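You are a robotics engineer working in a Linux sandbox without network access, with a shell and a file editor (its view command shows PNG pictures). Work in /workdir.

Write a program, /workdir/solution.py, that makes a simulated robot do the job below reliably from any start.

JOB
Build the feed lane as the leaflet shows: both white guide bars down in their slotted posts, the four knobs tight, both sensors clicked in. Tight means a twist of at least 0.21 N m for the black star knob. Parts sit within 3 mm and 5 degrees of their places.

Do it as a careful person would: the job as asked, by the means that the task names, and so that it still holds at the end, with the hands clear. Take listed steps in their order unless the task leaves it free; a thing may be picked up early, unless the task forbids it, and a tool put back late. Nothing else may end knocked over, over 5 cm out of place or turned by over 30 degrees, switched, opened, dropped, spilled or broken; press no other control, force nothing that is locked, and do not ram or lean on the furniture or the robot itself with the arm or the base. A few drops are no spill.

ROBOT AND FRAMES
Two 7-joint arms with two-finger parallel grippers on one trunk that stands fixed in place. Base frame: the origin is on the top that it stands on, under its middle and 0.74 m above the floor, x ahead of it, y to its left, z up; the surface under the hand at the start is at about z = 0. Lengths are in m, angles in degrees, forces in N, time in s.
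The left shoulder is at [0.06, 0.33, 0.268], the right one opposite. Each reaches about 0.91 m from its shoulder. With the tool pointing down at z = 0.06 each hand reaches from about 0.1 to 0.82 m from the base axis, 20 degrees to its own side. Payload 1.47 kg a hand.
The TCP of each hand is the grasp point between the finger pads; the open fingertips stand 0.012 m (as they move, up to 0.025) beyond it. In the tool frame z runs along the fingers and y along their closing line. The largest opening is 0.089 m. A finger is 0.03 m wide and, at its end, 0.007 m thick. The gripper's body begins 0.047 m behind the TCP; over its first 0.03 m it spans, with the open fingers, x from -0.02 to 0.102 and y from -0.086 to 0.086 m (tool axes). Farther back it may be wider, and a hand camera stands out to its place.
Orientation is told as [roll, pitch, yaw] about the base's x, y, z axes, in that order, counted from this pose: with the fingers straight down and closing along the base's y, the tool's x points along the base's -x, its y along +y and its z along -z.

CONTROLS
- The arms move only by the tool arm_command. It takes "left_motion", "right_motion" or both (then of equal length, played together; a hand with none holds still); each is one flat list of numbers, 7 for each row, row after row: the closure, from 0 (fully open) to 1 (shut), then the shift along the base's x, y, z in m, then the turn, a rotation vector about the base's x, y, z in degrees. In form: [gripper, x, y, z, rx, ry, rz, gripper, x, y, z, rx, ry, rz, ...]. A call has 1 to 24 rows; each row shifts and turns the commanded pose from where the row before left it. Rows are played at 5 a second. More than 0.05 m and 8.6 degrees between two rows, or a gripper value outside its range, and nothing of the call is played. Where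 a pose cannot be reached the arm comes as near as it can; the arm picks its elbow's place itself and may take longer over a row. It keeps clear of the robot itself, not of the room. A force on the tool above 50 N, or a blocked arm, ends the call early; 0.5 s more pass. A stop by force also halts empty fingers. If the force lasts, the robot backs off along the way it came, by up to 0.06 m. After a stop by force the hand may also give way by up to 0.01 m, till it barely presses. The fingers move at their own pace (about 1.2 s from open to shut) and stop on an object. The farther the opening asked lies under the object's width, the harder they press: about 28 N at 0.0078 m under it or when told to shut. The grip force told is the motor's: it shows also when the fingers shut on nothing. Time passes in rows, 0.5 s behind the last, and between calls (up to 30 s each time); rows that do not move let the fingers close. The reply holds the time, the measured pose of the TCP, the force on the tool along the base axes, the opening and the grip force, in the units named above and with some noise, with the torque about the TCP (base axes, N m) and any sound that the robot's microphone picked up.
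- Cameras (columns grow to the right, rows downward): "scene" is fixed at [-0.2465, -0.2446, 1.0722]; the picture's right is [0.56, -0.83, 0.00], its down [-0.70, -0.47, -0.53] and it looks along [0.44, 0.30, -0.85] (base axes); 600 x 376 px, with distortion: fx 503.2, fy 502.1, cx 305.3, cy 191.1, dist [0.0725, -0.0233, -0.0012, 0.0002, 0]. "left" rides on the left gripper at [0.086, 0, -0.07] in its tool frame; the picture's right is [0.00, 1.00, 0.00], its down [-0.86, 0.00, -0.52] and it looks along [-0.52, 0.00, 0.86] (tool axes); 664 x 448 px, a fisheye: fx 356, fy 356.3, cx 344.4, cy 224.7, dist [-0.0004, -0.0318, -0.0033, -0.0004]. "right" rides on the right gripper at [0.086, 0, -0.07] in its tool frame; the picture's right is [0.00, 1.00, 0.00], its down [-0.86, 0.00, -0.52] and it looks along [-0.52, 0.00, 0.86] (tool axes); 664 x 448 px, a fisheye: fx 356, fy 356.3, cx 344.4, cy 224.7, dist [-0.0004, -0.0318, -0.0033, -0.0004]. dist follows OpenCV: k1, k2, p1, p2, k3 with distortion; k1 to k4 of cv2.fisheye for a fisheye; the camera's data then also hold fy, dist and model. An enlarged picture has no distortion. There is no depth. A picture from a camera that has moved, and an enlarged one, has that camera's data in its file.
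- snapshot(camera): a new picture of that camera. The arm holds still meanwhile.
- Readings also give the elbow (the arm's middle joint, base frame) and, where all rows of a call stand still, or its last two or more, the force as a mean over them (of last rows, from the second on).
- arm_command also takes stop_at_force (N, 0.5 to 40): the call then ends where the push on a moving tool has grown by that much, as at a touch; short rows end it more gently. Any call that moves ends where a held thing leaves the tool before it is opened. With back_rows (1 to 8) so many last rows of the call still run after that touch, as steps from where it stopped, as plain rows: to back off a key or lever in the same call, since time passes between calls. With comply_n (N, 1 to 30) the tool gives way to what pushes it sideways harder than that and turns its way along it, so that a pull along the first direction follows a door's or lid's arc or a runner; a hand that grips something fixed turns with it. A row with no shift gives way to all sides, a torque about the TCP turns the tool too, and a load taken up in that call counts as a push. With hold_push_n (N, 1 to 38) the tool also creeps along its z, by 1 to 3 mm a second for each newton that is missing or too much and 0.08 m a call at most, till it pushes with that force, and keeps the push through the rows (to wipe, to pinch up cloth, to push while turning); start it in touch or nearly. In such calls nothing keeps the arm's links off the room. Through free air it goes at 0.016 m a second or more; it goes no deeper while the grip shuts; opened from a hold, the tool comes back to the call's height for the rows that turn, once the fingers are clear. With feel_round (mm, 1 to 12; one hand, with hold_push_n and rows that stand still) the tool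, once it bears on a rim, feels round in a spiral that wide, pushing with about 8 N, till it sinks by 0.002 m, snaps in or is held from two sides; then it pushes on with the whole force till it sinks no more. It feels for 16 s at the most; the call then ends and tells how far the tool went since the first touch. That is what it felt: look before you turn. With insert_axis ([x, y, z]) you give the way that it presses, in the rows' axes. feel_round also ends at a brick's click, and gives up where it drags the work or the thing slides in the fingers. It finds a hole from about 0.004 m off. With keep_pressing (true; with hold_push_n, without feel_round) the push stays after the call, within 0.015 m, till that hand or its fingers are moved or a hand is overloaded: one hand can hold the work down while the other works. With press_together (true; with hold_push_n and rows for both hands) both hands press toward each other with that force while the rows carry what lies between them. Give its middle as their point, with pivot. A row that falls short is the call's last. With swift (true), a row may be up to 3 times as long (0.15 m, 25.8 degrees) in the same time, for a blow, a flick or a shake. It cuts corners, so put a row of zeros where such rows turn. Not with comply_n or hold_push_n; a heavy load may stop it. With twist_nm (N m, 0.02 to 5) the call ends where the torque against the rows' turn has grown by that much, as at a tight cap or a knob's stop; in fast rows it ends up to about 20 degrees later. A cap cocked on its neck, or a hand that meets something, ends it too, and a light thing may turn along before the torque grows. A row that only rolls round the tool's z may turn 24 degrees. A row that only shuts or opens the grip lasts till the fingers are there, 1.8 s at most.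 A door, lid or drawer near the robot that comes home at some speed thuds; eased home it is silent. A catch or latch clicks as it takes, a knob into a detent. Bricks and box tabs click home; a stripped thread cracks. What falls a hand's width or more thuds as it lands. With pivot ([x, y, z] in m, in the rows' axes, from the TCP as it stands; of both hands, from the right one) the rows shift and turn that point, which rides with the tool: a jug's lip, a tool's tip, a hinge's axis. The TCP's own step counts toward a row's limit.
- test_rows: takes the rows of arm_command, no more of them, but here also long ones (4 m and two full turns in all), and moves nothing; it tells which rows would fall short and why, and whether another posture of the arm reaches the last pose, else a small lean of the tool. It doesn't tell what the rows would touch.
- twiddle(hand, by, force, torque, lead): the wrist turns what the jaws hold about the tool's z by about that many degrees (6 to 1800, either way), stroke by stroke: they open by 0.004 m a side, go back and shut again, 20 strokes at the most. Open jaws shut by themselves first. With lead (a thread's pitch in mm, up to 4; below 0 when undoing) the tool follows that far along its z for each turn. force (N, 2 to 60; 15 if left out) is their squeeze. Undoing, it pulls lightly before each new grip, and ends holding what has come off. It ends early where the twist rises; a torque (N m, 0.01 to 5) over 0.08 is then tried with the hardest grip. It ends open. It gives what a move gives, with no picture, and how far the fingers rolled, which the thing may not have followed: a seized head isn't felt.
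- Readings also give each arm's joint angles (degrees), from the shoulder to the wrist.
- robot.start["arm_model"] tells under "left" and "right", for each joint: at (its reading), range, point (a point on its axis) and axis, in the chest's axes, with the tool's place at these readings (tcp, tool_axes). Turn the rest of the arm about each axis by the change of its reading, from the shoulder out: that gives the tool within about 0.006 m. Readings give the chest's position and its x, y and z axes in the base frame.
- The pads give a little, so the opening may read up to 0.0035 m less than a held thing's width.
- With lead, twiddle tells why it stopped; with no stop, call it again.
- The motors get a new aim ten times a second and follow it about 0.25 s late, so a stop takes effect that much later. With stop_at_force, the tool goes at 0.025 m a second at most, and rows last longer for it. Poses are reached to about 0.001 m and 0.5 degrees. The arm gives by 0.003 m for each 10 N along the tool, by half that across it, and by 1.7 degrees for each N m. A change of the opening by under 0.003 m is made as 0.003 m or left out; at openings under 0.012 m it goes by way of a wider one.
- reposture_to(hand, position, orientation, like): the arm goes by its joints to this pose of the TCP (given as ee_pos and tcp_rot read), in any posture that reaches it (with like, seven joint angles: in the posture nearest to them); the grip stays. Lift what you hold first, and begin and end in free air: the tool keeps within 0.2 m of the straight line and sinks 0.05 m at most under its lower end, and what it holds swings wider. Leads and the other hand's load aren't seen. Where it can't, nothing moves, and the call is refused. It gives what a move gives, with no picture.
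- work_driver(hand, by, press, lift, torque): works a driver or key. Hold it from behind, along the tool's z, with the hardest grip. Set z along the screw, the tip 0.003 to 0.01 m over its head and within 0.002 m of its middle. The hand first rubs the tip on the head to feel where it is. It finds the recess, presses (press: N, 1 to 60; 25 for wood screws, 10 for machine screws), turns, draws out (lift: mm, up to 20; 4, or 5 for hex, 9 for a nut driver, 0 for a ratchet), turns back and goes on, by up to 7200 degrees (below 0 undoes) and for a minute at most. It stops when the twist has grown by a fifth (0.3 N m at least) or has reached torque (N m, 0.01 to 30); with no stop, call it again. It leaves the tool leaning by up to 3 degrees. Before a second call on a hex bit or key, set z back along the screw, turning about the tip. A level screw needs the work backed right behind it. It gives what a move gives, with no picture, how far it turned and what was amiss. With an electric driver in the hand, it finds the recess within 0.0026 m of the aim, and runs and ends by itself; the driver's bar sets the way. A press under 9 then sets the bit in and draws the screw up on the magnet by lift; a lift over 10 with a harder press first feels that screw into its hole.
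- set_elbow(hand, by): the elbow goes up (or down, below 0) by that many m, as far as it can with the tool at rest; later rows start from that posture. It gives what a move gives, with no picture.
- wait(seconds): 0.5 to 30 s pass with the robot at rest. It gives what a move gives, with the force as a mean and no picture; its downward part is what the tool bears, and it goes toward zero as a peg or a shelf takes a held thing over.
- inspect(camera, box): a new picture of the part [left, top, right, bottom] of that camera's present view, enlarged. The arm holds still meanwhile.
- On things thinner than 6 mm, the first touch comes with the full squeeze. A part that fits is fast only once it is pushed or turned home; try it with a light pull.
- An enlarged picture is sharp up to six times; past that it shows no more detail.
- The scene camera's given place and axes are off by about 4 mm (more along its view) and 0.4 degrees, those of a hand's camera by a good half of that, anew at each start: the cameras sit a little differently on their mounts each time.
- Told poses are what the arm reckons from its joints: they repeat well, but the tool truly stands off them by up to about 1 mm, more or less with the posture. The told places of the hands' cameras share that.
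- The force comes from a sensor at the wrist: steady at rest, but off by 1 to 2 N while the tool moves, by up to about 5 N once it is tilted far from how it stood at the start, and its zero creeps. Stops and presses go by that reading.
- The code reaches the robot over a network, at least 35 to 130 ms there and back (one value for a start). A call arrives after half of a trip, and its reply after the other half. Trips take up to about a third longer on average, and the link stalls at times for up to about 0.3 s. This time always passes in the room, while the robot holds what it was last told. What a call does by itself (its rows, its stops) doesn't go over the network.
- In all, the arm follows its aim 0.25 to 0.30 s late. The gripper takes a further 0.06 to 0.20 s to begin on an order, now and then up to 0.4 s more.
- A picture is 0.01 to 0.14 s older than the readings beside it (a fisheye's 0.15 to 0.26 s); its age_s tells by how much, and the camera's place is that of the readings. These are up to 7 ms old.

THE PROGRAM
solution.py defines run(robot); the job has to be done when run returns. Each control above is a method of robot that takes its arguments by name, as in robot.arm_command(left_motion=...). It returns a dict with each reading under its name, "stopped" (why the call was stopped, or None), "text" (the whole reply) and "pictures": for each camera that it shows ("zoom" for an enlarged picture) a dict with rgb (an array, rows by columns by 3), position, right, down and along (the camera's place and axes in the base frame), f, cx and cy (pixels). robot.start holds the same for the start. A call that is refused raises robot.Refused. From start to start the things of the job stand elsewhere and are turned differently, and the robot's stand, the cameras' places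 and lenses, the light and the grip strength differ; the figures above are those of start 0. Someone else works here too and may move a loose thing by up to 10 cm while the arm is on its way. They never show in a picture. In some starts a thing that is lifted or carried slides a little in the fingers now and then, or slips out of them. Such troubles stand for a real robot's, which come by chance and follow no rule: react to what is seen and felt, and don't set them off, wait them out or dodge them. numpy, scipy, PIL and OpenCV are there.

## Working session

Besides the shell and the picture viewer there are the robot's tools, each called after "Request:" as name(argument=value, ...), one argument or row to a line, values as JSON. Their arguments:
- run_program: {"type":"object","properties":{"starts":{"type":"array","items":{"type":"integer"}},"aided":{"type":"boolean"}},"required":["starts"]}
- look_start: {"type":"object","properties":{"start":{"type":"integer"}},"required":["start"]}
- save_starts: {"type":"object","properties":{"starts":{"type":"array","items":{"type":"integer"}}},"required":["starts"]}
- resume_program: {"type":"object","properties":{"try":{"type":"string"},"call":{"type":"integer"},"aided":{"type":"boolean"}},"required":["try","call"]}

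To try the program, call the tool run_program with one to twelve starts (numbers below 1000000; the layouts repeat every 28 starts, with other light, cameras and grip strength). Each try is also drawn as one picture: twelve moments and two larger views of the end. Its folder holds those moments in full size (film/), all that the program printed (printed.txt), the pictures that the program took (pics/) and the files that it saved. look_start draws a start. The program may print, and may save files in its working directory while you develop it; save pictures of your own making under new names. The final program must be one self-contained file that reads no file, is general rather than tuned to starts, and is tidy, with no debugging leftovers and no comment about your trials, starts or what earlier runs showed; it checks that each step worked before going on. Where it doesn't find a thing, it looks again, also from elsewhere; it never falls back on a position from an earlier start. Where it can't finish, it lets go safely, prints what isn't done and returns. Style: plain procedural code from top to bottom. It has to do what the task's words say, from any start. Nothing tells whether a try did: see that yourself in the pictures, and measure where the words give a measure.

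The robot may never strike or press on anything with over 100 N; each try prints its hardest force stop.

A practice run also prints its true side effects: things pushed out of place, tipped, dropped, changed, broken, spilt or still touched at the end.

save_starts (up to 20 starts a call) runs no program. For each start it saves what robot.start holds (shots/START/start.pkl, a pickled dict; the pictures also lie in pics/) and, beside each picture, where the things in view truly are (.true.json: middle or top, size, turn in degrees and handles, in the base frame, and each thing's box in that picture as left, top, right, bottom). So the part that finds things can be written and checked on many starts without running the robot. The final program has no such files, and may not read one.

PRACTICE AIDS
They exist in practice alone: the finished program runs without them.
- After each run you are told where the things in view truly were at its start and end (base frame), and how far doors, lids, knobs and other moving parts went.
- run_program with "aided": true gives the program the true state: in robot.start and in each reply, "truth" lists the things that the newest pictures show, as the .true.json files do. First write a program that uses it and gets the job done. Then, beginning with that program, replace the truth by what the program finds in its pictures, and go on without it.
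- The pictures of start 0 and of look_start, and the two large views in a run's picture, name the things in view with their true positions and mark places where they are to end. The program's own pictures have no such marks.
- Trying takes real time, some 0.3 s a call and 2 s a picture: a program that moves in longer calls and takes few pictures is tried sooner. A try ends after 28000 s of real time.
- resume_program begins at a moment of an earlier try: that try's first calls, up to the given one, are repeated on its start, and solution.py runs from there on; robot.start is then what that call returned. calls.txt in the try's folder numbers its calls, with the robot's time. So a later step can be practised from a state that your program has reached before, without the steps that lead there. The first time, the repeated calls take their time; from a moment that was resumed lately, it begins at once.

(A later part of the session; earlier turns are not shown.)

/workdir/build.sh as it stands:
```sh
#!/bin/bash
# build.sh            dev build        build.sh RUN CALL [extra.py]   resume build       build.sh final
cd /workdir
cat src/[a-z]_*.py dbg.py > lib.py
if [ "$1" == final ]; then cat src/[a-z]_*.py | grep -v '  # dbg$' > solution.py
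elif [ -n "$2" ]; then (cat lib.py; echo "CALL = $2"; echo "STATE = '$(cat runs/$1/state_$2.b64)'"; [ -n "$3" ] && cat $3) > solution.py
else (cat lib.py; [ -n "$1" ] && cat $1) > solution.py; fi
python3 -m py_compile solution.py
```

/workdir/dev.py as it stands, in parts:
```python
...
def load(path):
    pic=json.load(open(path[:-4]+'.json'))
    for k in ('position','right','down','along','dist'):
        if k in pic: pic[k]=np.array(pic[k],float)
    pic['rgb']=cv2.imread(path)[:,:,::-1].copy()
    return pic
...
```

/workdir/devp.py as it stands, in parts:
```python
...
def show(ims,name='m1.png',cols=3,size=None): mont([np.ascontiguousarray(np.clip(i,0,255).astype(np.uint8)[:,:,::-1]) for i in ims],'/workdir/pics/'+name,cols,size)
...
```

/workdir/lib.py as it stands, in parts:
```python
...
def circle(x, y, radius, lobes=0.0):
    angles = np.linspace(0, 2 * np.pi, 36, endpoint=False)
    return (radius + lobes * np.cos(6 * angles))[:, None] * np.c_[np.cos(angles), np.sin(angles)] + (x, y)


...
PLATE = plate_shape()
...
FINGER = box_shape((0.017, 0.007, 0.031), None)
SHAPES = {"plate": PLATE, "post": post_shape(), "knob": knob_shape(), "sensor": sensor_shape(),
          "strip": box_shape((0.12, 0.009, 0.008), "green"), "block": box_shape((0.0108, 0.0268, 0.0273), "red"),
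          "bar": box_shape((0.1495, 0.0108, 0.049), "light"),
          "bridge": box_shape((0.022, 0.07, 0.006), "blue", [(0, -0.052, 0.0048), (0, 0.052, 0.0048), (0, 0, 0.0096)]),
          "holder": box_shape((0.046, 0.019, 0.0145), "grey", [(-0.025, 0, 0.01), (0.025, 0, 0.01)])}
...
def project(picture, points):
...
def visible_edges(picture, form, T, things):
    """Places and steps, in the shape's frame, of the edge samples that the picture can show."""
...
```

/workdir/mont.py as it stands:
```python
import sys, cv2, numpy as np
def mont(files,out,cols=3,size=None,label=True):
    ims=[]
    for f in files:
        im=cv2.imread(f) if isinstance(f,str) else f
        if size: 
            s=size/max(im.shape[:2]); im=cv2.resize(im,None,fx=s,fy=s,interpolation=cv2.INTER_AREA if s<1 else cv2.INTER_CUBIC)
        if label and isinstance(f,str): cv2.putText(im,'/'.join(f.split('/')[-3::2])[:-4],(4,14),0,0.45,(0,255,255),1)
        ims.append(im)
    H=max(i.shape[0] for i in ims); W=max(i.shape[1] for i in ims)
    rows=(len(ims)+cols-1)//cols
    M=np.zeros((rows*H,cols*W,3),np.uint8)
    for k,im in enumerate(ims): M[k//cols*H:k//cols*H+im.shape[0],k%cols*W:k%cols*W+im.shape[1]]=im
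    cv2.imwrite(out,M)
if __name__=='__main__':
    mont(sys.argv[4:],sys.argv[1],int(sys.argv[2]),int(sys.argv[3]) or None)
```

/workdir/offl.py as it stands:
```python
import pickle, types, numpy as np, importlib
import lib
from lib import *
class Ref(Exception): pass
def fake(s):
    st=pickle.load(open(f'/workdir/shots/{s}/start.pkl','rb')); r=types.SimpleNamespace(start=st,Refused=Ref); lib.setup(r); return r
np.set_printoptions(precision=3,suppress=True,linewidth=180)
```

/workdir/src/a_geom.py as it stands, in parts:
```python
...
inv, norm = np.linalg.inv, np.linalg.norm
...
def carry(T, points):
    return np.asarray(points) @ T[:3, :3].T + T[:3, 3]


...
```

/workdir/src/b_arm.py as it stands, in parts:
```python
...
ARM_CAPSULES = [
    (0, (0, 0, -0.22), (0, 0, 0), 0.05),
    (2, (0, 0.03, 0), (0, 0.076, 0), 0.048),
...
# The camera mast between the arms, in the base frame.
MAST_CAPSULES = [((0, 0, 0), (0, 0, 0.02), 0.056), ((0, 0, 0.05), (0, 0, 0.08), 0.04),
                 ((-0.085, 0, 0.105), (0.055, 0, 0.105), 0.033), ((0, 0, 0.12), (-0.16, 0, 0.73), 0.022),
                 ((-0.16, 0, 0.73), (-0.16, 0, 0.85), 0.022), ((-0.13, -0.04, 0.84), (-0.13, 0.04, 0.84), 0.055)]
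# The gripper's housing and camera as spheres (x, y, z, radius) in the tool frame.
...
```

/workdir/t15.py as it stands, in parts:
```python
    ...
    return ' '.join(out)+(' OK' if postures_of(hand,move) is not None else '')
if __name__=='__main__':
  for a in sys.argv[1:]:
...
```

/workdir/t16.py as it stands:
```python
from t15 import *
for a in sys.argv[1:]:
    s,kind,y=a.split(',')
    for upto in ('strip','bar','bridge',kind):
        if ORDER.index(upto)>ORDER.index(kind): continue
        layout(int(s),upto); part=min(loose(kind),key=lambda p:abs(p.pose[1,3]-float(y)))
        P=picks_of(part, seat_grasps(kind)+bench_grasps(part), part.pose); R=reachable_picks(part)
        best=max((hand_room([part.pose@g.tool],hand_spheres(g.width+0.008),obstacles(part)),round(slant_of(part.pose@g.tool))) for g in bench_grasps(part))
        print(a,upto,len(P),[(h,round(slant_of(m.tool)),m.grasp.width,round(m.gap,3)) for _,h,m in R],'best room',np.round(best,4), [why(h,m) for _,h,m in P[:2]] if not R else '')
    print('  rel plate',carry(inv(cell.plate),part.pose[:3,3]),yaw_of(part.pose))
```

View /workdir/pics/m1.png

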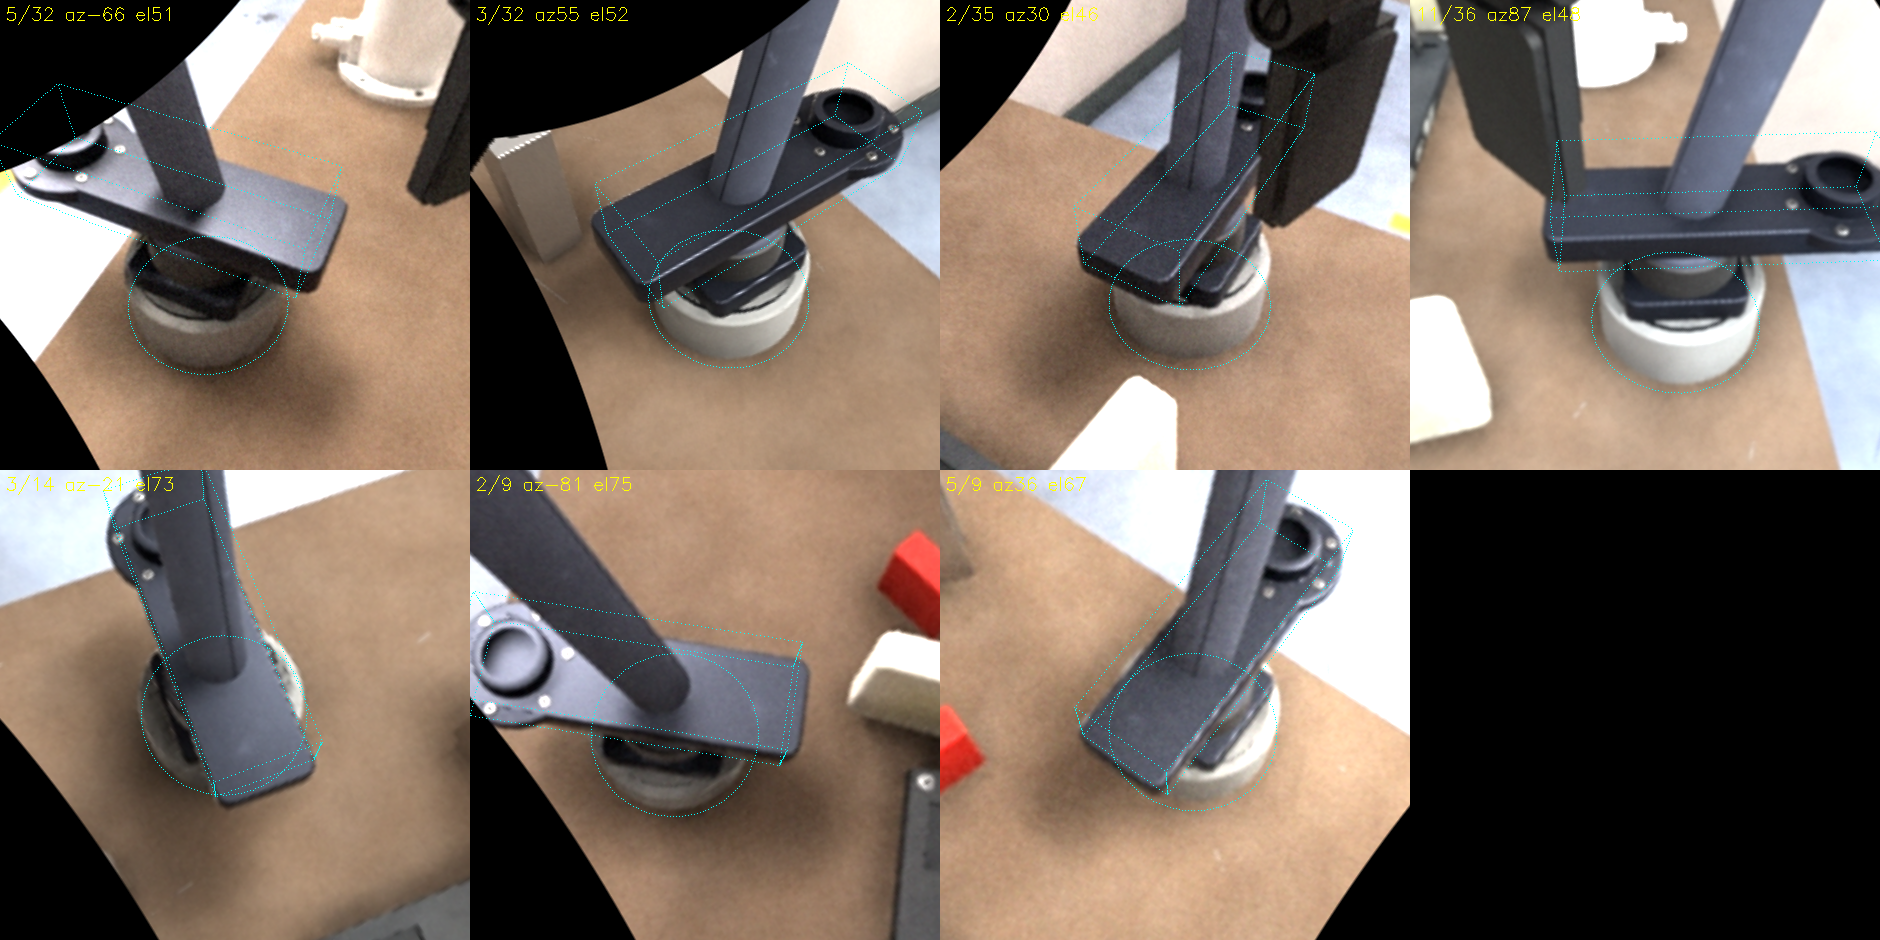

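```bash
cd /workdir && python3 - <<'EOF'
s=open('src/b_arm.py').read()
s=s.replace('''MAST_CAPSULES = [((0, 0, 0), (0, 0, 0.02), 0.056), ((0, 0, 0.05), (0, 0, 0.08), 0.04),
                 ((-0.085, 0, 0.105), (0.055, 0, 0.105), 0.033), ((0, 0, 0.12), (-0.16, 0, 0.73), 0.022),
''','''MAST_CAPSULES = [((0, 0, 0), (0, 0, 0.02), 0.054), ((0, 0, 0.05), (0, 0, 0.08), 0.036),
                 *(((0.02, y, 0.102), (0.064, y, 0.102), 0.012) for y in (-0.017, 0, 0.017)),
                 ((-0.085, 0, 0.105), (0, 0, 0.102), 0.033), ((0, 0, 0.12), (-0.16, 0, 0.73), 0.022),
''').replace("(0, (0, 0, -0.22), (0, 0, 0), 0.05)","(0, (0, 0, -0.265), (0, 0, 0), 0.05)")
open('src/b_arm.py','w').write(s)
EOF
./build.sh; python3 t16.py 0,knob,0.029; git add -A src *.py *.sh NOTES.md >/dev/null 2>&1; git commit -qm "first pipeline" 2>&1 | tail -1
```

```text
0,knob,0.029 strip 0 [] best room [-0.007 15.   ] []
0,knob,0.029 bar 0 [] best room [-0.004 30.   ] []
0,knob,0.029 bridge 0 [] best room [-0.003 60.   ] []
0,knob,0.029 knob 0 [] best room [-0.003 60.   ] []
  rel plate [-0.142 -0.172  0.012] -0.6500135931055439
bash: line 86: git: command not found
```

Request:
run_program(
  starts=[5,11,1],
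  aided=true,
)

```text
start 5: the program ran to its end; ended at 561 s after 341 calls; force stops 0; side effects: lane bar0 is still touched; picture: runs/014_start5/film.png
truly, at the start (base frame, m): green slide strip middle [0.412, -0.151, 0.008], turned -92.0 degrees; white guide bar middle [0.38, 0.104, 0.05], turned 0.0 degrees; blue bridge middle [0.282, 0.361, 0.006], turned 116.0 degrees; green slide strip middle [0.467, -0.138, 0.008], turned -83.0 degrees; white guide bar middle [0.376, -0.411, 0.05], turned -1.0 degrees; blue bridge middle [0.377, -0.548, 0.006], turned 39.0 degrees; slotted post middle [0.247, 0.182, 0.052], turned -25.0 degrees; slotted post middle [0.419, 0.035, 0.052], turned -176.0 degrees; slotted post middle [0.005, -0.22, 0.052], turned -36.0 degrees; slotted post middle [0.449, -0.689, 0.052], turned -112.0 degrees; red stop block middle [0.121, -0.113, 0.028], turned -106.0 degrees; orange sensor middle [0.227, -0.479, 0.013], turned -66.0 degrees; orange sensor middle [0.38, -0.306, 0.027], turned 46.0 degrees; black star knob middle [0.391, 0.221, 0.012], turned 109.0 degrees; black star knob middle [0.468, 0.257, 0.012], turned -96.0 degrees; black star knob middle [0.155, -0.223, 0.012], turned -147.0 degrees
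truly, at the end (base frame, m): green slide strip middle [0.305, -0.15, 0.019], turned -90.0 degrees; white guide bar middle [0.234, -0.156, 0.177], turned 90.0 degrees; blue bridge middle [0.282, 0.361, 0.006], turned 116.0 degrees; green slide strip middle [0.265, -0.15, 0.019], turned -90.0 degrees; white guide bar middle [0.337, -0.149, 0.066], turned -90.0 degrees; blue bridge middle [0.377, -0.548, 0.006], turned 39.0 degrees; slotted post middle [0.233, 0.009, 0.063], turned 91.0 degrees; slotted post middle [0.337, 0.009, 0.063], turned 90.0 degrees; slotted post middle [0.233, -0.309, 0.063], turned -90.0 degrees; slotted post middle [0.337, -0.309, 0.063], turned -90.0 degrees; red stop block middle [0.285, -0.314, 0.039], turned -90.0 degrees; orange sensor middle [0.227, -0.479, 0.013], turned -66.0 degrees; orange sensor middle [0.38, -0.306, 0.027], turned 46.0 degrees; black star knob middle [0.391, 0.221, 0.012], turned 109.0 degrees; black star knob middle [0.468, 0.257, 0.012], turned -96.0 degrees; black star knob middle [0.155, -0.223, 0.012], turned -147.0 degrees
command stopped: stopped in row 2 (right hand): it sank and bears again, or is held from two sides; the commanded pose is now the measured one>
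[331 540s] felt stopped in row 2 (right hand): it sank and bears again, or is held from two sides; the commanded pose is now the measured one [-0.89 -0.58 55.28] clock: 540.2
left_ee_pos: [0.4197, 0.33, 0.4223]
left_tcp_rot: [0.0, 0.1, -31.4]
left_wrist_force: [-0.3, 0.0, 0.0]
left_mean force: [-0.29, 0.03, -0.01]
left_torque: [-0.01, -0.06, -0.01]
left_finger_gap: 0.0415
left_finger_force: 0.1
left_joint angles: [-0.4, -19.9, 0.3, 104.8, 0.1, 95.2, 148.5]
left_elbow: [0.0102, 0.329, 0.561]
right_ee_pos: [0.234, -0.1509, 0.1587]
right_tcp_rot: [0.3, 9.3, 8
[332 541s] sank on 53.88
[336 545s] in hand [ 1.59 -0.78 -3.92] [ -0.37 -13.6    0.92] [np.float64(0.58), np.float64(0.74)] [4.47 0.07 2.25] [0.282 0.398 0.109]
[336 545s] plate [ 2.63 -0.87  0.51] [-0.011 -0.052  0.124] 0.476 [0.327 0.419 0.846] [0.094 0.098 0.099]
[337 546s] landing [ 0.439 -0.511 -0.06 ] [ 0.052  0.041 -0.098]
[338 549s] sank bar True 96.64 [-1.4  0.3 -7. ] clock: 548.6
left_ee_pos: [0.4197, 0.33, 0.4223]
left_tcp_rot: [0.0, 0.1, -31.4]
left_wrist_force: [-0.2, 0.0, 0.0]
left_torque: [-0.02, -0.06, -0.01]
left_finger_gap: 0.0415
left_finger_force: 0.2
le
   <339 arm_command stopped: stopped in row 2 (right hand): it sank and bears again, or is held from two sides; the commanded pose is now the measured one>
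[339 558s] felt stopped in row 2 (right hand): it sank and bears again, or is held from two sides; the commanded pose is now the measured one [ 0.24 10.79 46.14] clock: 557.6
left_ee_pos: [0.4197, 0.33, 0.4223]
left_tcp_rot: [0.0, 0.1, -31.4]
left_wrist_force: [-0.1, 0.0, 0.2]
left_mean force: [-0.14, -0.01, 0.13]
left_torque: [-0.02, -0.04, 0.0]
left_finger_gap: 0.0415
left_finger_force: 0.1
left_joint angles: [-0.4, -19.9, 0.3, 104.8, 0.1, 95.2, 148.5]
left_elbow: [0.0102, 0.329, 0.561]
right_ee_pos: [0.234, -0.1395, 0.1462]
right_tcp_rot: [0.2, 35.7, 90
[340 559s] sank on 46.14
the bar does not go in
Traceback (most recent call last):
  File "solution.py", line 1626, in run
    build()
    ~~~~~^^
  File "solution.py", line 1612, in build
    fit_next(kind)
    ~~~~~~~~^^^^^^
  File "solution.py", line 1574, in fit_next
    return fit_in(plan.hand, plan.goals, seat)
  File "solution.py", line 1545, in fit_in
    raise Trouble(f"the {part.kind} does not go in")
<run_path>.Trouble: the bar does not go in
[341 561s] end 661 s real 29 s cpu

start 11: the program ran to its end; ended at 408 s after 282 calls; force stops 0; side effects: none; picture: runs/014_start11/film.png
truly, at the start (base frame, m): green slide strip middle [0.398, -0.132, 0.008], turned -95.0 degrees; white guide bar middle [0.259, 0.091, 0.05], turned 12.0 degrees; blue bridge middle [0.43, 0.334, 0.006], turned 4.0 degrees; green slide strip middle [0.47, -0.156, 0.008], turned -80.0 degrees; white guide bar middle [0.308, -0.392, 0.05], turned 1.0 degrees; blue bridge middle [0.431, -0.652, 0.006], turned -96.0 degrees; slotted post middle [0.065, 0.175, 0.052], turned -15.0 degrees; slotted post middle [0.331, 0.18, 0.052], turned 75.0 degrees; slotted post middle [0.101, -0.509, 0.052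], turned 44.0 degrees; slotted post middle [0.186, -0.511, 0.052], turned -67.0 degrees; red stop block middle [0.543, 0.11, 0.028], turned 175.0 degrees; orange sensor middle [0.269, -0.464, 0.013], turned -28.0 degrees; orange sensor middle [0.467, -0.317, 0.032], turned 96.0 degrees; black star knob middle [0.351, 0.366, 0.012], turned -150.0 degrees; black star knob middle [0.485, 0.185, 0.012], turned -5.0 degrees; black star knob middle [0.555, -0.452, 0.012], turned 113.0 degrees
truly, at the end (base frame, m): green slide strip middle [0.305, -0.15, 0.019], turned -90.0 degrees; white guide bar middle [0.259, 0.091, 0.05], turned 12.0 degrees; blue bridge middle [0.43, 0.334, 0.006], turned 4.0 degrees; green slide strip middle [0.265, -0.15, 0.019], turned -90.0 degrees; white guide bar middle [0.308, -0.392, 0.05], turned 1.0 degrees; blue bridge middle [0.431, -0.652, 0.006], turned -96.0 degrees; slotted post middle [0.065, 0.175, 0.052], turned -15.0 degrees; slotted post middle [0.331, 0.18, 0.052], turned 75.0 degrees; slotted post middle [0.101, -0.509, 0.052], turned 44.0 degrees; slotted post middle [0.186, -0.511, 0.052], turned -67.0 degrees; red stop block middle [0.546, 0.109, 0.028], turned 175.0 degrees; orange sensor middle [0.467, -0.317, 0.032], turned 96.0 degrees; black star knob middle [0.351, 0.366, 0.012], turned -150.0 degrees; black star knob middle [0.485, 0.185, 0.012], turned -5.0 degrees; black star knob middle [0.555, -0.452, 0.012], turned 113.0 degrees; black star knob middle [0.439, -0.558, 0.012], turned -115.0 degrees
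 0.021
[215 310s] locate strip [ 0.247 -0.137 -0.436] [ 0.014 -0.001  0.221] 0.835 [0.133 0.363 0.802]
[217 312s] locate strip [ 1.58 -0.61  0.17] [-0.054  0.016 -0.01 ] 0.793 [0.053 0.099 0.345]
[221 318s] grip 0.009 [ 0.228  0.101 -0.064] [0.26 0.1  0.2 ]
the fingers did not close on the strip as expected
[223 321s] checkpoint
[245 353s] new strip [ 0.481 -0.104  0.008] 0.756 0.644
[245 353s] plan strip right [ 0.481 -0.104  0.008] 1 0.02
[252 365s] locate strip [ 2.53 -0.06 -0.49] [-0.001  0.002 -0.057] 0.804 [0.145 0.362 0.801]
[254 367s] locate strip [-0.078  0.83  -0.019] [ 0.218 -0.041  0.033] 0.743 [0.056 0.117 0.359]
[258 373s] grip 0.018 [-0.007 -0.206  0.03 ] [ 0.22 -0.17  0.38]
[260 377s] lifted 0.018 [ 0.6  0.  -0.6]
[264 382s] in hand [-0.84  1.14  1.67] [-0.12  2.4  -0.02] [np.float64(0.53), np.float64(0.64)] [0.068 0.089 0.271] [0.291 0.117 0.037]
[264 382s] plate [-0.141  0.16   0.124] [-0.013  0.067  0.044] 0.507 [0.105 0.098 0.114] [0.057 0.08  0.058]
[265 383s] landing [0.208 0.641 0.105] [ 0.111 -0.149  0.095]
[266 385s] sank strip True -0.895 [-0.3  0.   0.2] clock: 385.4
left_ee_pos: [0.1589, 0.0095, 0.4099]
left_tcp_rot: [0.1, 0.0, -61.1]
left_wrist_force: [-0.2, -0.2, -0.2]
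left_torque: [0.03, -0.03, 0.0]
left_finger_gap: 0.0887
left_finger_force: 0.1
l
[270 390s] checkpoint
[270 390s] plan block right [0.54  0.111 0.027] 0 0.013
[274 397s] locate block [1.027 0.363 0.125] [-0.03   0.003  0.376] 0.787 [0.197 0.393 0.882]
[276 398s] locate block [ 0.99  -0.316  0.81 ] [ 0.    -0.069 -0.18 ] 0.598 [0.056 0.121 0.253]
[280 404s] grip 0.022 [-0.208 -0.261  0.196] [0.65 0.01 0.  ]
   <282 arm_command stopped: stopped in row 10 (right hand): the held thing left the tool; the commanded pose is now the measured one>
stopped in row 10 (right hand): the held thing left the tool; the commanded pose is now the measured one
Traceback (most recent call last):
  File "solution.py", line 1612, in build
    fit_next(kind)
    ~~~~~~~~^^^^^^
  File "solution.py", line 1573, in fit_next
    pick(part, plan)
    ~~~~^^^^^^^^^^^^
  File "solution.py", line 1448, in pick
    glide(hand, shift @ lifts[1], shift @ lifts[2], step=0.02)
    ~~~~~^^^^^^^^^^^^^^^^^^^^^^^^^^^^^^^^^^^^^^^^^^^^^^^^^^^^^
  File "solution.py", line 338, in glide
    raise Trouble(stopped or "the arm fell short of its aim")
<run_path>.Trouble: stopped in row 10 (right hand): the held thing left the tool; the commanded pose is now the measured one
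[282 408s] end 425 s real 30 s cpu

start 1: the program ran to its end; ended at 981 s after 528 calls; force stops 0; side effects: lane knob2 is still touched; picture: runs/014_start1/film.png
truly, at the start (base frame, m): green slide strip middle [0.4, -0.147, 0.008], turned -96.0 degrees; white guide bar middle [0.369, 0.126, 0.05], turned 8.0 degrees; blue bridge middle [0.387, 0.205, 0.006], turned 83.0 degrees; green slide strip middle [0.478, -0.057, 0.008], turned -97.0 degrees; white guide bar middle [0.426, -0.392, 0.05], turned 0.0 degrees; blue bridge middle [0.513, -0.476, 0.006], turned 121.0 degrees; slotted post middle [0.124, 0.228, 0.052], turned -6.0 degrees; slotted post middle [0.486, 0.337, 0.052], turned 127.0 degrees; slotted post middle [0.029, -0.448, 0.052], turned -156.0 degrees; slotted post middle [0.296, -0.507, 0.052], turned -23.0 degrees; red stop block middle [0.436, 0.276, 0.028], turned -83.0 degrees; orange sensor middle [0.276, -0.591, 0.013], turned 108.0 degrees; orange sensor middle [0.47, -0.308, 0.032], turned 87.0 degrees; black star knob middle [0.096, -0.032, 0.012], turned -161.0 degrees; black star knob middle [0.194, 0.207, 0.012], turned -68.0 degrees; black star knob middle [0.174, -0.461, 0.012], turned 167.0 degrees
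truly, at the end (base frame, m): green slide strip middle [0.265, -0.149, 0.019], turned -90.0 degrees; white guide bar middle [0.338, -0.15, 0.066], turned 90.0 degrees; blue bridge middle [0.285, 0.016, 0.122], turned 90.0 degrees; green slide strip middle [0.305, -0.15, 0.019], turned -90.0 degrees; white guide bar middle [0.233, -0.148, 0.066], turned 90.0 degrees; blue bridge middle [0.285, -0.316, 0.122], turned 90.0 degrees; slotted post middle [0.233, 0.01, 0.063], turned 90.0 degrees; slotted post middle [0.337, 0.009, 0.063], turned 91.0 degrees; slotted post middle [0.337, -0.309, 0.063], turned -90.0 degrees; slotted post middle [0.233, -0.309, 0.063], turned -90.0 degrees; red stop block middle [0.285, -0.315, 0.039], turned 90.0 degrees; orange sensor middle [0.276, -0.591, 0.013], turned 108.0 degrees; orange sensor middle [0.47, -0.308, 0.032], turned 87.0 degrees; black star knob middle [0.096, -0.032, 0.012], turned -161.0 degrees; black star knob middle [0.194, 0.207, 0.012], turned -68.0 degrees; black star knob middle [0.48, -0.528, 0.222], turned -140.0 degrees
26.4, -74.4, 
[504 914s] twiddle None [-0.409 -0.837 -0.366] clock: 914.2
left_ee_pos: [0.2851, 0.0162, 0.2123]
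left_tcp_rot: [0.0, 0.1, 0.0]
left_wrist_force: [0.9, 0.4, 0.5]
left_mean force: [0.93, 0.53, 0.63]
left_torque: [-0.07, 0.13, 0.0]
left_finger_gap: 0.0525
left_finger_force: 0.0
left_joint angles: [56.0, -14.8, -1.6, 135.1, -0.4, 59.8, -125.3]
left_elbow: [0.048, 0.3511, 0.5651]
right_ee_pos: [0.2316, -0.3159, 0.1602]
right_tcp_rot: [0.7, 0.0, 39.3]
right_wrist_force: [0.2, -1.1, -0.2]
right_mean force: [0.76, -1.33, -0.72]
right_torque: [0.19, 0.01, -0.01]
right_finger_gap: 0.042
right_finger_force: 0.0
right_joint angles: [-28.0, -76.0, 29.
   <505 twiddle stopped: the twist at the wrist rose to the torque asked for>
[505 950s] twiddle the twist at the wrist rose to the torque asked for [ 1.49 -1.54 -1.77] clock: 950.3
left_ee_pos: [0.2851, 0.0162, 0.2123]
left_tcp_rot: [0.0, 0.1, 0.0]
left_wrist_force: [1.0, 0.7, 0.7]
left_mean force: [0.9, 0.63, 0.72]
left_torque: [-0.1, 0.14, 0.01]
left_finger_gap: 0.0525
left_finger_force: 0.0
left_joint angles: [56.0, -14.8, -1.6, 135.1, -0.4, 59.8, -125.3]
left_elbow: [0.048, 0.3511, 0.5651]
right_ee_pos: [0.2335, -0.3166, 0.1588]
right_tcp_rot: [-0.4, -0.9, 163.9]
right_wrist_force: [-0.2, -1.7, 0.0]
right_mean force: [-0.03, -1.71, -0.02]
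right_torque: [0.28, -0.04, -0.01]
right_finger_gap: 0.042
right_finger_force: 0.1
right_joint angles: [1.6, -67.1, 2
[509 954s] checkpoint
[509 954s] plan knob right [ 0.174 -0.462  0.012] 1 0.001
[518 966s] locate knob [1.043 0.75  0.211] [-0.    0.   -2.49] 0.364 [0.273 0.364 0.95 ]
[520 968s] locate knob [-0.097  0.262  1.093] [ 0.    0.04 -9.17] 0.5 [0.09  0.166 0.284]
[524 975s] grip 0.028 [ 0.26  -0.115 -0.234] [ 0.14 -1.52  0.49]
[526 979s] lifted 0.028 [-0.3 -1.5 -0.2]
reposture_to was refused: it found no way there; nothing moved
Traceback (most recent call last):
  File "solution.py", line 503, in go_to
    travel(hand, way[0])
    ~~~~~~^^^^^^^^^^^^^^
  File "solution.py", line 466, in travel
    reposture(hand, posture)
    ~~~~~~~~~^^^^^^^^^^^^^^^
  File "solution.py", line 451, in reposture
    stopped = call("reposture_to", hand=hand, position=T[:3, 3].tolist(), orientation=angles.tolist(),
  File "solution.py", line 302, in call
    raise Trouble(f"{control} was refused: {refusal}") from None
<run_path>.Trouble: reposture_to was refused: it found no way there; nothing moved
[528 981s] end 1067 s real 43 s cpu
```

```bash
cd /workdir && mkdir -p bak && cp -r src bak/src_01 && cat > pl.sh <<'EOF'
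#!/bin/bash
grep -v -E '^(left|right)_|^le?$|^chest|checkpoint' runs/$1/printed.txt | sed 's/np.float64//g; s/clock: [0-9.]*//; s/; the commanded pose is now the measured one//; s/  */ /g; s/\[ /[/g; s/ \]/]/g' | cut -c1-${W:-210}
EOF
chmod +x pl.sh; ./pl.sh 014_start1 | grep -v -E ' (new|locate|landing) '; ls runs/014_start1 | grep -v -E '^k_|^state'; tail -32 runs/014_start1/calls.txt | cut -c1-250
```

```text
[20 28s] mount left [-2.28 1.21 1.] [0.286 -0.149 0.] 4
[41 63s] mount right [-0.1 0.24 1.91] [0.285 -0.15 0.] 4
[177 244s] plan strip right [0.399 -0.145 0.008] 0 0.024
[187 259s] grip 0.018 [0.04 0.035 -0.663] [-0.94 -0.63 -0.32]
[189 263s] lifted 0.018 [-0.6 -1. -0.9]
[193 267s] in hand [-0.376 -0.131 0.12] [0.011 0.35 0.108] [(0.63), (0.63)] [0.068 0.085 0.249] [0.293 0.11 0.035]
[193 267s] plate [-0.452 0.028 0.912] [-0.033 -0.117 0.06] 0.667 [0.096 0.102 0.106] [0.055 0.076 0.056]
[195 271s] sank strip True -1.84 [-0.9 -1.1 0.1] 
[199 275s] plan strip right [0.478 -0.056 0.008] 1 0.052
[209 292s] grip 0.018 [-0.182 -0.139 0.004] [-0.12 -0.81 -0.18]
[211 296s] lifted 0.018 [-0.6 -0.9 -1.4]
[215 300s] in hand [-0.369 -0.665 1.473] [0.062 0.861 0.119] [(0.58), (0.55)] [0.097 0.089 0.324] [0.294 0.243 0.034]
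[215 300s] plate [-0.189 0.223 0.364] [-0.031 0.101 0.066] 0.528 [0.101 0.098 0.112] [0.058 0.079 0.055]
[217 304s] sank strip True -3.16 [-0.5 -0.6 -0.3] 
[221 308s] relay block left [0.436 0.278 0.027] [0.445 -0.105 0.027] 0.006
[231 325s] grip 0.022 [-0.055 -0.165 -0.375] [0.35 -0.34 0.31]
[233 329s] lifted 0.022 [0.8 0.1 -0.8]
[238 340s] in hand [1.302 0.025 0.216] [0.591 0.017 -0.038] [(0.65), (0.65)] [0.238 0.142 0.289] [0.219 0.207 0.255]
[243 347s] plan block right [0.445 -0.105 0.027] 0 0.084
[254 365s] grip 0.022 [-0.426 -0.034 -0.323] [-0.55 -0.99 -0.13]
[256 369s] lifted 0.022 [-0.1 -0.8 -0.9]
[260 373s] in hand [0.235 -0.826 0.105] [0.252 0.054 0.053] [(0.61), (0.61)] [0.189 0.072 0.15] [0.116 0.212 0.142]
[260 373s] plate [-0.297 0.699 0.037] [-0.051 0.141 0.01] 0.628 [0.1 0.07 0.154] [0.039 0.05 0.056]
[262 376s] sank block True -0.595 [-0.1 -1.5 0.2] 
[266 380s] plan post right [0.295 -0.507 0.052] 0 0.022
[275 392s] grip 0.034 [-0.211 0.287 0.114] [-0.31 -1.73 0.1]
[277 396s] lifted 0.034 [0.1 -0.8 -3.1]
[285 404s] in hand [-0.48 -0.83 4.29] [-0.027 -0.621 -0.116] [(0.63), (0.63)] [0.146 0.044 0.139] [0.07 0.088 0.155]
[285 404s] plate [0.246 -0.717 0.372] [0.055 0.023 0.07] 0.674 [0.201 0.211 0.391] [0.061 0.077 0.071]
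[288 409s] sank post True 116.01 [-0.1 -1.3 -2.1] 
[289 419s] felt None [1.1 0.69 35.71] 
[290 421s] sank on 3.71
[294 427s] in hand [-0.539 0.074 0.252] [0.084 0.125 -0.052] [(0.62), (0.62)] [0.15 0.047 0.14] [0.067 0.087 0.157]
[294 427s] plate [0.325 -0.159 -0.059] [-0.079 0.007 0.02] 0.636 [0.21 0.223 0.391] [0.062 0.08 0.07]
[297 432s] sank post True 116.08 [-0.3 -1.2 -2.6] 
[298 442s] felt None [-0.06 0.64 35.88] 
[299 444s] sank on -0.621
[303 449s] plan post right [0.029 -0.448 0.052] 1 14.97
[313 462s] grip 0.034 [0.072 -1.025 0.046] [0.41 -1.74 -0.05]
[315 467s] lifted 0.034 [-0.1 -1.2 -3.]
[323 474s] in hand [-0.507 -0.566 -0.843] [0.358 -0.147 -0.024] [(0.56), (0.56)] [0.175 0.063 0.136] [0.108 0.107 0.167]
[323 474s] plate [-0.053 -0.369 0.093] [0.008 0.042 0.034] 0.63 [0.136 0.264 0.443] [0.072 0.065 0.078]
[325 478s] sank post True 131.5 [-0.5 -1.2 -2.9] 
lef
[326 488s] felt None [-0.06 1.32 51.5] 
[327 492s] sank on -0.698
[331 498s] plan post right [0.124 0.23 0.052] 3 15.01
[343 517s] grip 0.034 [0.806 0.275 -0.254] [-0.24 -1.54 -0.07]
[345 521s] lifted 0.034 [-0.3 -1.4 -3.5]
[349 526s] in hand [0.084 0.061 -0.296] [-0.651 0.051 0.24] [(0.58), (0.58)] [0.17 0.063 0.138] [0.106 0.106 0.18]
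[349 526s] plate [-0.277 0.568 0.339] [-0.034 -0.024 0.083] 0.532 [0.152 0.274 0.428] [0.081 0.067 0.072]
[351 529s] sank post True 131.48 [0.2 -1.8 -3.5] 
[352 542s] felt None [0.51 -0.55 50.98] 
[353 545s] sank on -1.22
[357 550s] plan post left [0.486 0.339 0.052] 2 0.009
[367 564s] grip 0.034 [0.128 0.033 0.343] [-0.67 -0.8 0.57]
[369 569s] lifted 0.034 [1. 0.1 -2.5]
[374 574s] in hand [0.53 0.632 -0.243] [0.541 0.375 0.049] [(0.54), (0.54)] [0.151 0.053 0.143] [0.069 0.092 0.172]
[374 574s] plate [0.701 1.099 0.021] [0.027 0.032 0.] 0.539 [0.174 0.238 0.404] [0.082 0.069 0.079]
[378 585s] sank post True 17.07 [0.6 -1.1 -2.2] 
 <379 arm_command stopped: stopped in row 2 (left hand): it sank and bears again, or is held from two sides>
[379 594s] felt stopped in row 2 (left hand): it sank and bears again, or is held from two sides [-0.287 -0.982 -1.433] 
[383 598s] plan bar right [0.426 -0.391 0.049] 1 0.346
[393 615s] grip 0.022 [-0.202 -0.046 -0.061] [-0.31 -1.03 0.13]
[395 619s] lifted 0.022 [-0.1 -1.3 -7.9]
[401 626s] in hand [-0.023 -0.895 0.547] [-0.053 -0.137 0.192] [(0.76), (0.76)] [1. 0.062 0.207] [0.299 0.197 0.038]
[401 626s] plate [-0.114 -0.299 0.499] [-0.062 -0.038 0.002] 0.621 [0.243 0.358 0.496] [0.092 0.095 0.072]
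[405 636s] sank bar True -0.755 [-0.4 -1.6 -5.9] 
lef
[409 640s] plan bar right [0.371 0.128 0.049] 0 0.175
[419 657s] grip 0.022 [0.107 0.152 0.12] [0.25 -0.9 0.29]
[421 661s] lifted 0.022 [-0.1 -1.2 -7.5]
[426 669s] in hand [-0.04 -0.69 3.03] [-0.041 -0.21 0.001] [(0.78), (0.52)] [1. 0.061 0.212] [0.299 0.197 0.036]
[426 669s] plate [0.031 -0.449 0.093] [-0.01 0.001 0.025] 0.487 [0.902 0.548 0.824] [0.097 0.099 0.189]
[430 680s] sank bar True -0.216 [-0.8 -1. -7.1] 
lef
[434 684s] plan bridge right [0.512 -0.477 0.006] 0 0.029
[444 700s] grip 0.044 [-0.259 0.037 0.119] [-0.16 -1.93 0.32]
[446 704s] lifted 0.044 [-0.6 -1.3 -1.9]
[451 708s] in hand [-0.073 -0.775 0.055] [0.077 -0.036 0.194] [(0.68), (0.68)] [0.052 0.084 0.097] [0.239 0.086 0.051]
[451 708s] plate [-0.182 -0.009 -0.122] [-0.021 0.005 -0.022] 0.607 [0.265 0.307 0.437] [0.085 0.097 0.061]
[454 713s] sank bridge True 11.01 [-0.3 -1. -1.9] 
lef
 <455 arm_command stopped: stopped in row 2 (right hand): it sank and bears again, or is held from two sides>
[455 718s] felt stopped in row 2 (right hand): it sank and bears again, or is held from two sides [0.44 1.001 -1.295] 
[459 722s] plan bridge left [0.387 0.208 0.006] 1 0.009
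[470 741s] grip 0.044 [-0.522 -0.011 -0.198] [0.48 0.34 1.34]
[472 746s] lifted 0.044 [0.7 0.3 -1.5]
[476 748s] in hand [-0.081 0.887 -0.003] [-0.04 -0.035 0.019] [(0.66), (0.66)] [0.053 0.085 0.099] [0.248 0.091 0.052]
[476 748s] plate [0.409 0.451 1.078] [0.013 -0.012 -0.052] 0.588 [0.264 0.307 0.431] [0.087 0.097 0.062]
[479 754s] sank bridge False -2.12 [0.8 0.7 1.7] 
[483 759s] plan knob right [0.385 -0.582 0.012] 0 0.002
[492 772s] grip 0.031 [0.577 -0.138 -0.52] [0.03 -1.52 0.69]
[494 776s] lifted 0.031 [0.4 -1.6 -0.2]
[499 780s] in hand [0.66 -0.932 -0.417] [0.153 -0.198 -0.117] [(0.19), (0.21)] [0.343 0.083 0.349] [0.27 0.477 0.289]
[499 780s] plate [0.11 -0.016 -0.023] [-0.028 0.065 -0.036] 0.596 [0.114 0.168 0.306] [0.061 0.051 0.052]
[502 786s] sank knob True 7.23 [-0.4 -1.3 0.4] 
left
[503 850s] twiddle None [0.79 -1.14 3.33] 
[504 914s] twiddle None [-0.409 -0.837 -0.366] 
 <505 twiddle stopped: the twist at the wrist rose to the torque asked for>
[505 950s] twiddle the twist at the wrist rose to the torque asked for [1.49 -1.54 -1.77] 
[509 954s] plan knob right [0.174 -0.462 0.012] 1 0.001
[524 975s] grip 0.028 [0.26 -0.115 -0.234] [0.14 -1.52 0.49]
[526 979s] lifted 0.028 [-0.3 -1.5 -0.2]
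reposture_to was refused: it found no way there; nothing moved
Traceback (most recent call last):
 File "solution.py", line 503, in go_to
 travel(hand, way[0])
 ~~~~~~^^^^^^^^^^^^^^
 File "solution.py", line 466, in travel
 reposture(hand, posture)
 ~~~~~~~~~^^^^^^^^^^^^^^^
 File "solution.py", line 451, in reposture
 stopped = call("reposture_to", hand=hand, position=T[:3, 3].tolist(), orientation=angles.tolist(),
 File "solution.py", line 302, in call
 raise Trouble(f"{control} was refused: {refusal}") from None
<run_path>.Trouble: reposture_to was refused: it found no way there; nothing moved
[528 981s] end 1067 s real 43 s cpu
calls.txt
film
film.png
pics
printed.txt
solution.py
496 779.4 s reposture_to
497 780.4 s arm_command
498 780.5 s snapshot
499 780.5 s inspect
500 782.2 s arm_command
501 784.4 s arm_command
502 785.6 s arm_command
503 849.9 s twiddle
504 914.2 s twiddle
505 950.3 s twiddle
506 951.4 s arm_command
507 953.1 s arm_command
508 954.1 s arm_command
509 954.2 s snapshot
510 956.8 s reposture_to
511 958.7 s reposture_to
512 960.6 s reposture_to
513 962.0 s reposture_to
514 962.8 s reposture_to
515 963.6 s reposture_to
516 964.7 s reposture_to
517 966.3 s arm_command
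518 966.4 s snapshot
519 968.5 s arm_command
520 968.6 s inspect
521 969.8 s arm_command
522 972.4 s arm_command
523 974.4 s arm_command
524 975.4 s arm_command
525 976.6 s arm_command
526 979.4 s arm_command
527 981.2 s reposture_to
```

```bash
cd /workdir && cat > kv.py <<'EOF'
from devp import *
import glob, sys
def kload(f):
    k=pickle.load(open(f,'rb'))
    for p in k['pics']:
        p.rgb=cv2.imdecode(p.rgb,1).astype(np.float32); p.fingers=[(FINGER,T) for T in p.fingers]
    return k
def kthings(k,skip=None): return [(PLATE,k['plate'])]+[(SHAPES[p['kind']],p['pose']) for p in k['parts'] if not (skip and p['held'])]
def kview(run,n,which=-1,scale=1,gain=1.3):
    fs=sorted(glob.glob(f'runs/{run}/k_{n:04d}_*.pkl')); ks=[kload(f) for f in fs]; p=ks[0]['pics'][which]
    things=[(SHAPES[q['kind']],q['pose']) for q in ks[-1]['parts'] if norm(q['pose'][:3,3]-ks[0]['T'][:3,3])>0.02 or len(ks)>1 and not q['held']]
    im=cv2.resize(np.clip(p.rgb*gain,0,255).astype(np.uint8),None,fx=scale,fy=scale,interpolation=cv2.INTER_CUBIC)
    for k in ks:
        th=things+[(SHAPES[j['kind']],j['T']) for j in ks if j is not k]
        pts,_=visible_edges(p,SHAPES[k['kind']],k['T'],th)
        for u,v in (project(p,carry(k['T'],pts))+0.5)*scale-0.5: cv2.circle(im,(int(round(u*16)),int(round(v*16))),10,(0,255,255) if k['kind']=='plate' else (255,0,255),-1,cv2.LINE_AA,4)
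    cv2.putText(im,f'{run} {n} {ks[0]["tag"]}',(5,20),0,0.6,(255,255,0),1)
    return im
if __name__=='__main__':
    fake(0); ims=[]
    for a in sys.argv[2:]:
        n,w=(a.split(':')+['-1'])[:2]; ims.append(kview(sys.argv[1],int(n),int(w)))
    print([i.shape for i in ims]); show(ims,'m1.png',int(os.environ.get('COLS',3)))
EOF
python3 kv.py 014_start1 285:0 285 323 193 499:0 499; ./pl.sh 014_start1 | grep -E ' (landing) '
```

```text
[(448, 664, 3), (664, 664, 3), (664, 664, 3), (664, 664, 3), (448, 664, 3), (664, 664, 3)]
[194 268s] landing [-0.316 -0.346 0.155] [0.083 -0.072 -0.115]
[216 301s] landing [0.353 0.036 -0.058] [-0.131 -0.063 -0.132]
[261 374s] landing [-0.352 -0.011 -0.095] [0.303 0.006 -0.012]
[286 406s] landing [-0.199 0.091 -0.093] [0.066 0.004 -0.002]
[295 428s] landing [-0.159 -0.261 0.079] [0.076 0.037 0.099]
[324 476s] landing [0.238 0.023 0.402] [-0.261 -0.202 -0.1]
[350 527s] landing [0.105 -0.054 -0.12] [0.184 0.01 -0.177]
[375 576s] landing [0.313 -0.482 0.067] [-0.052 0.108 0.004]
[402 627s] landing [0.232 -0.199 -0.455] [-0.101 0.09 0.157]
[427 671s] landing [-0.008 -0.051 0.384] [0.22 0.04 -0.174]
[452 710s] landing [0.44 -0.399 0.105] [0.198 -0.069 -0.121]
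[477 750s] landing [-0.334 0.252 0.181] [-0.073 -0.223 -0.115]
[500 782s] landing [0.191 0.163 -0.266] [0.276 -0.099 0.104]
```

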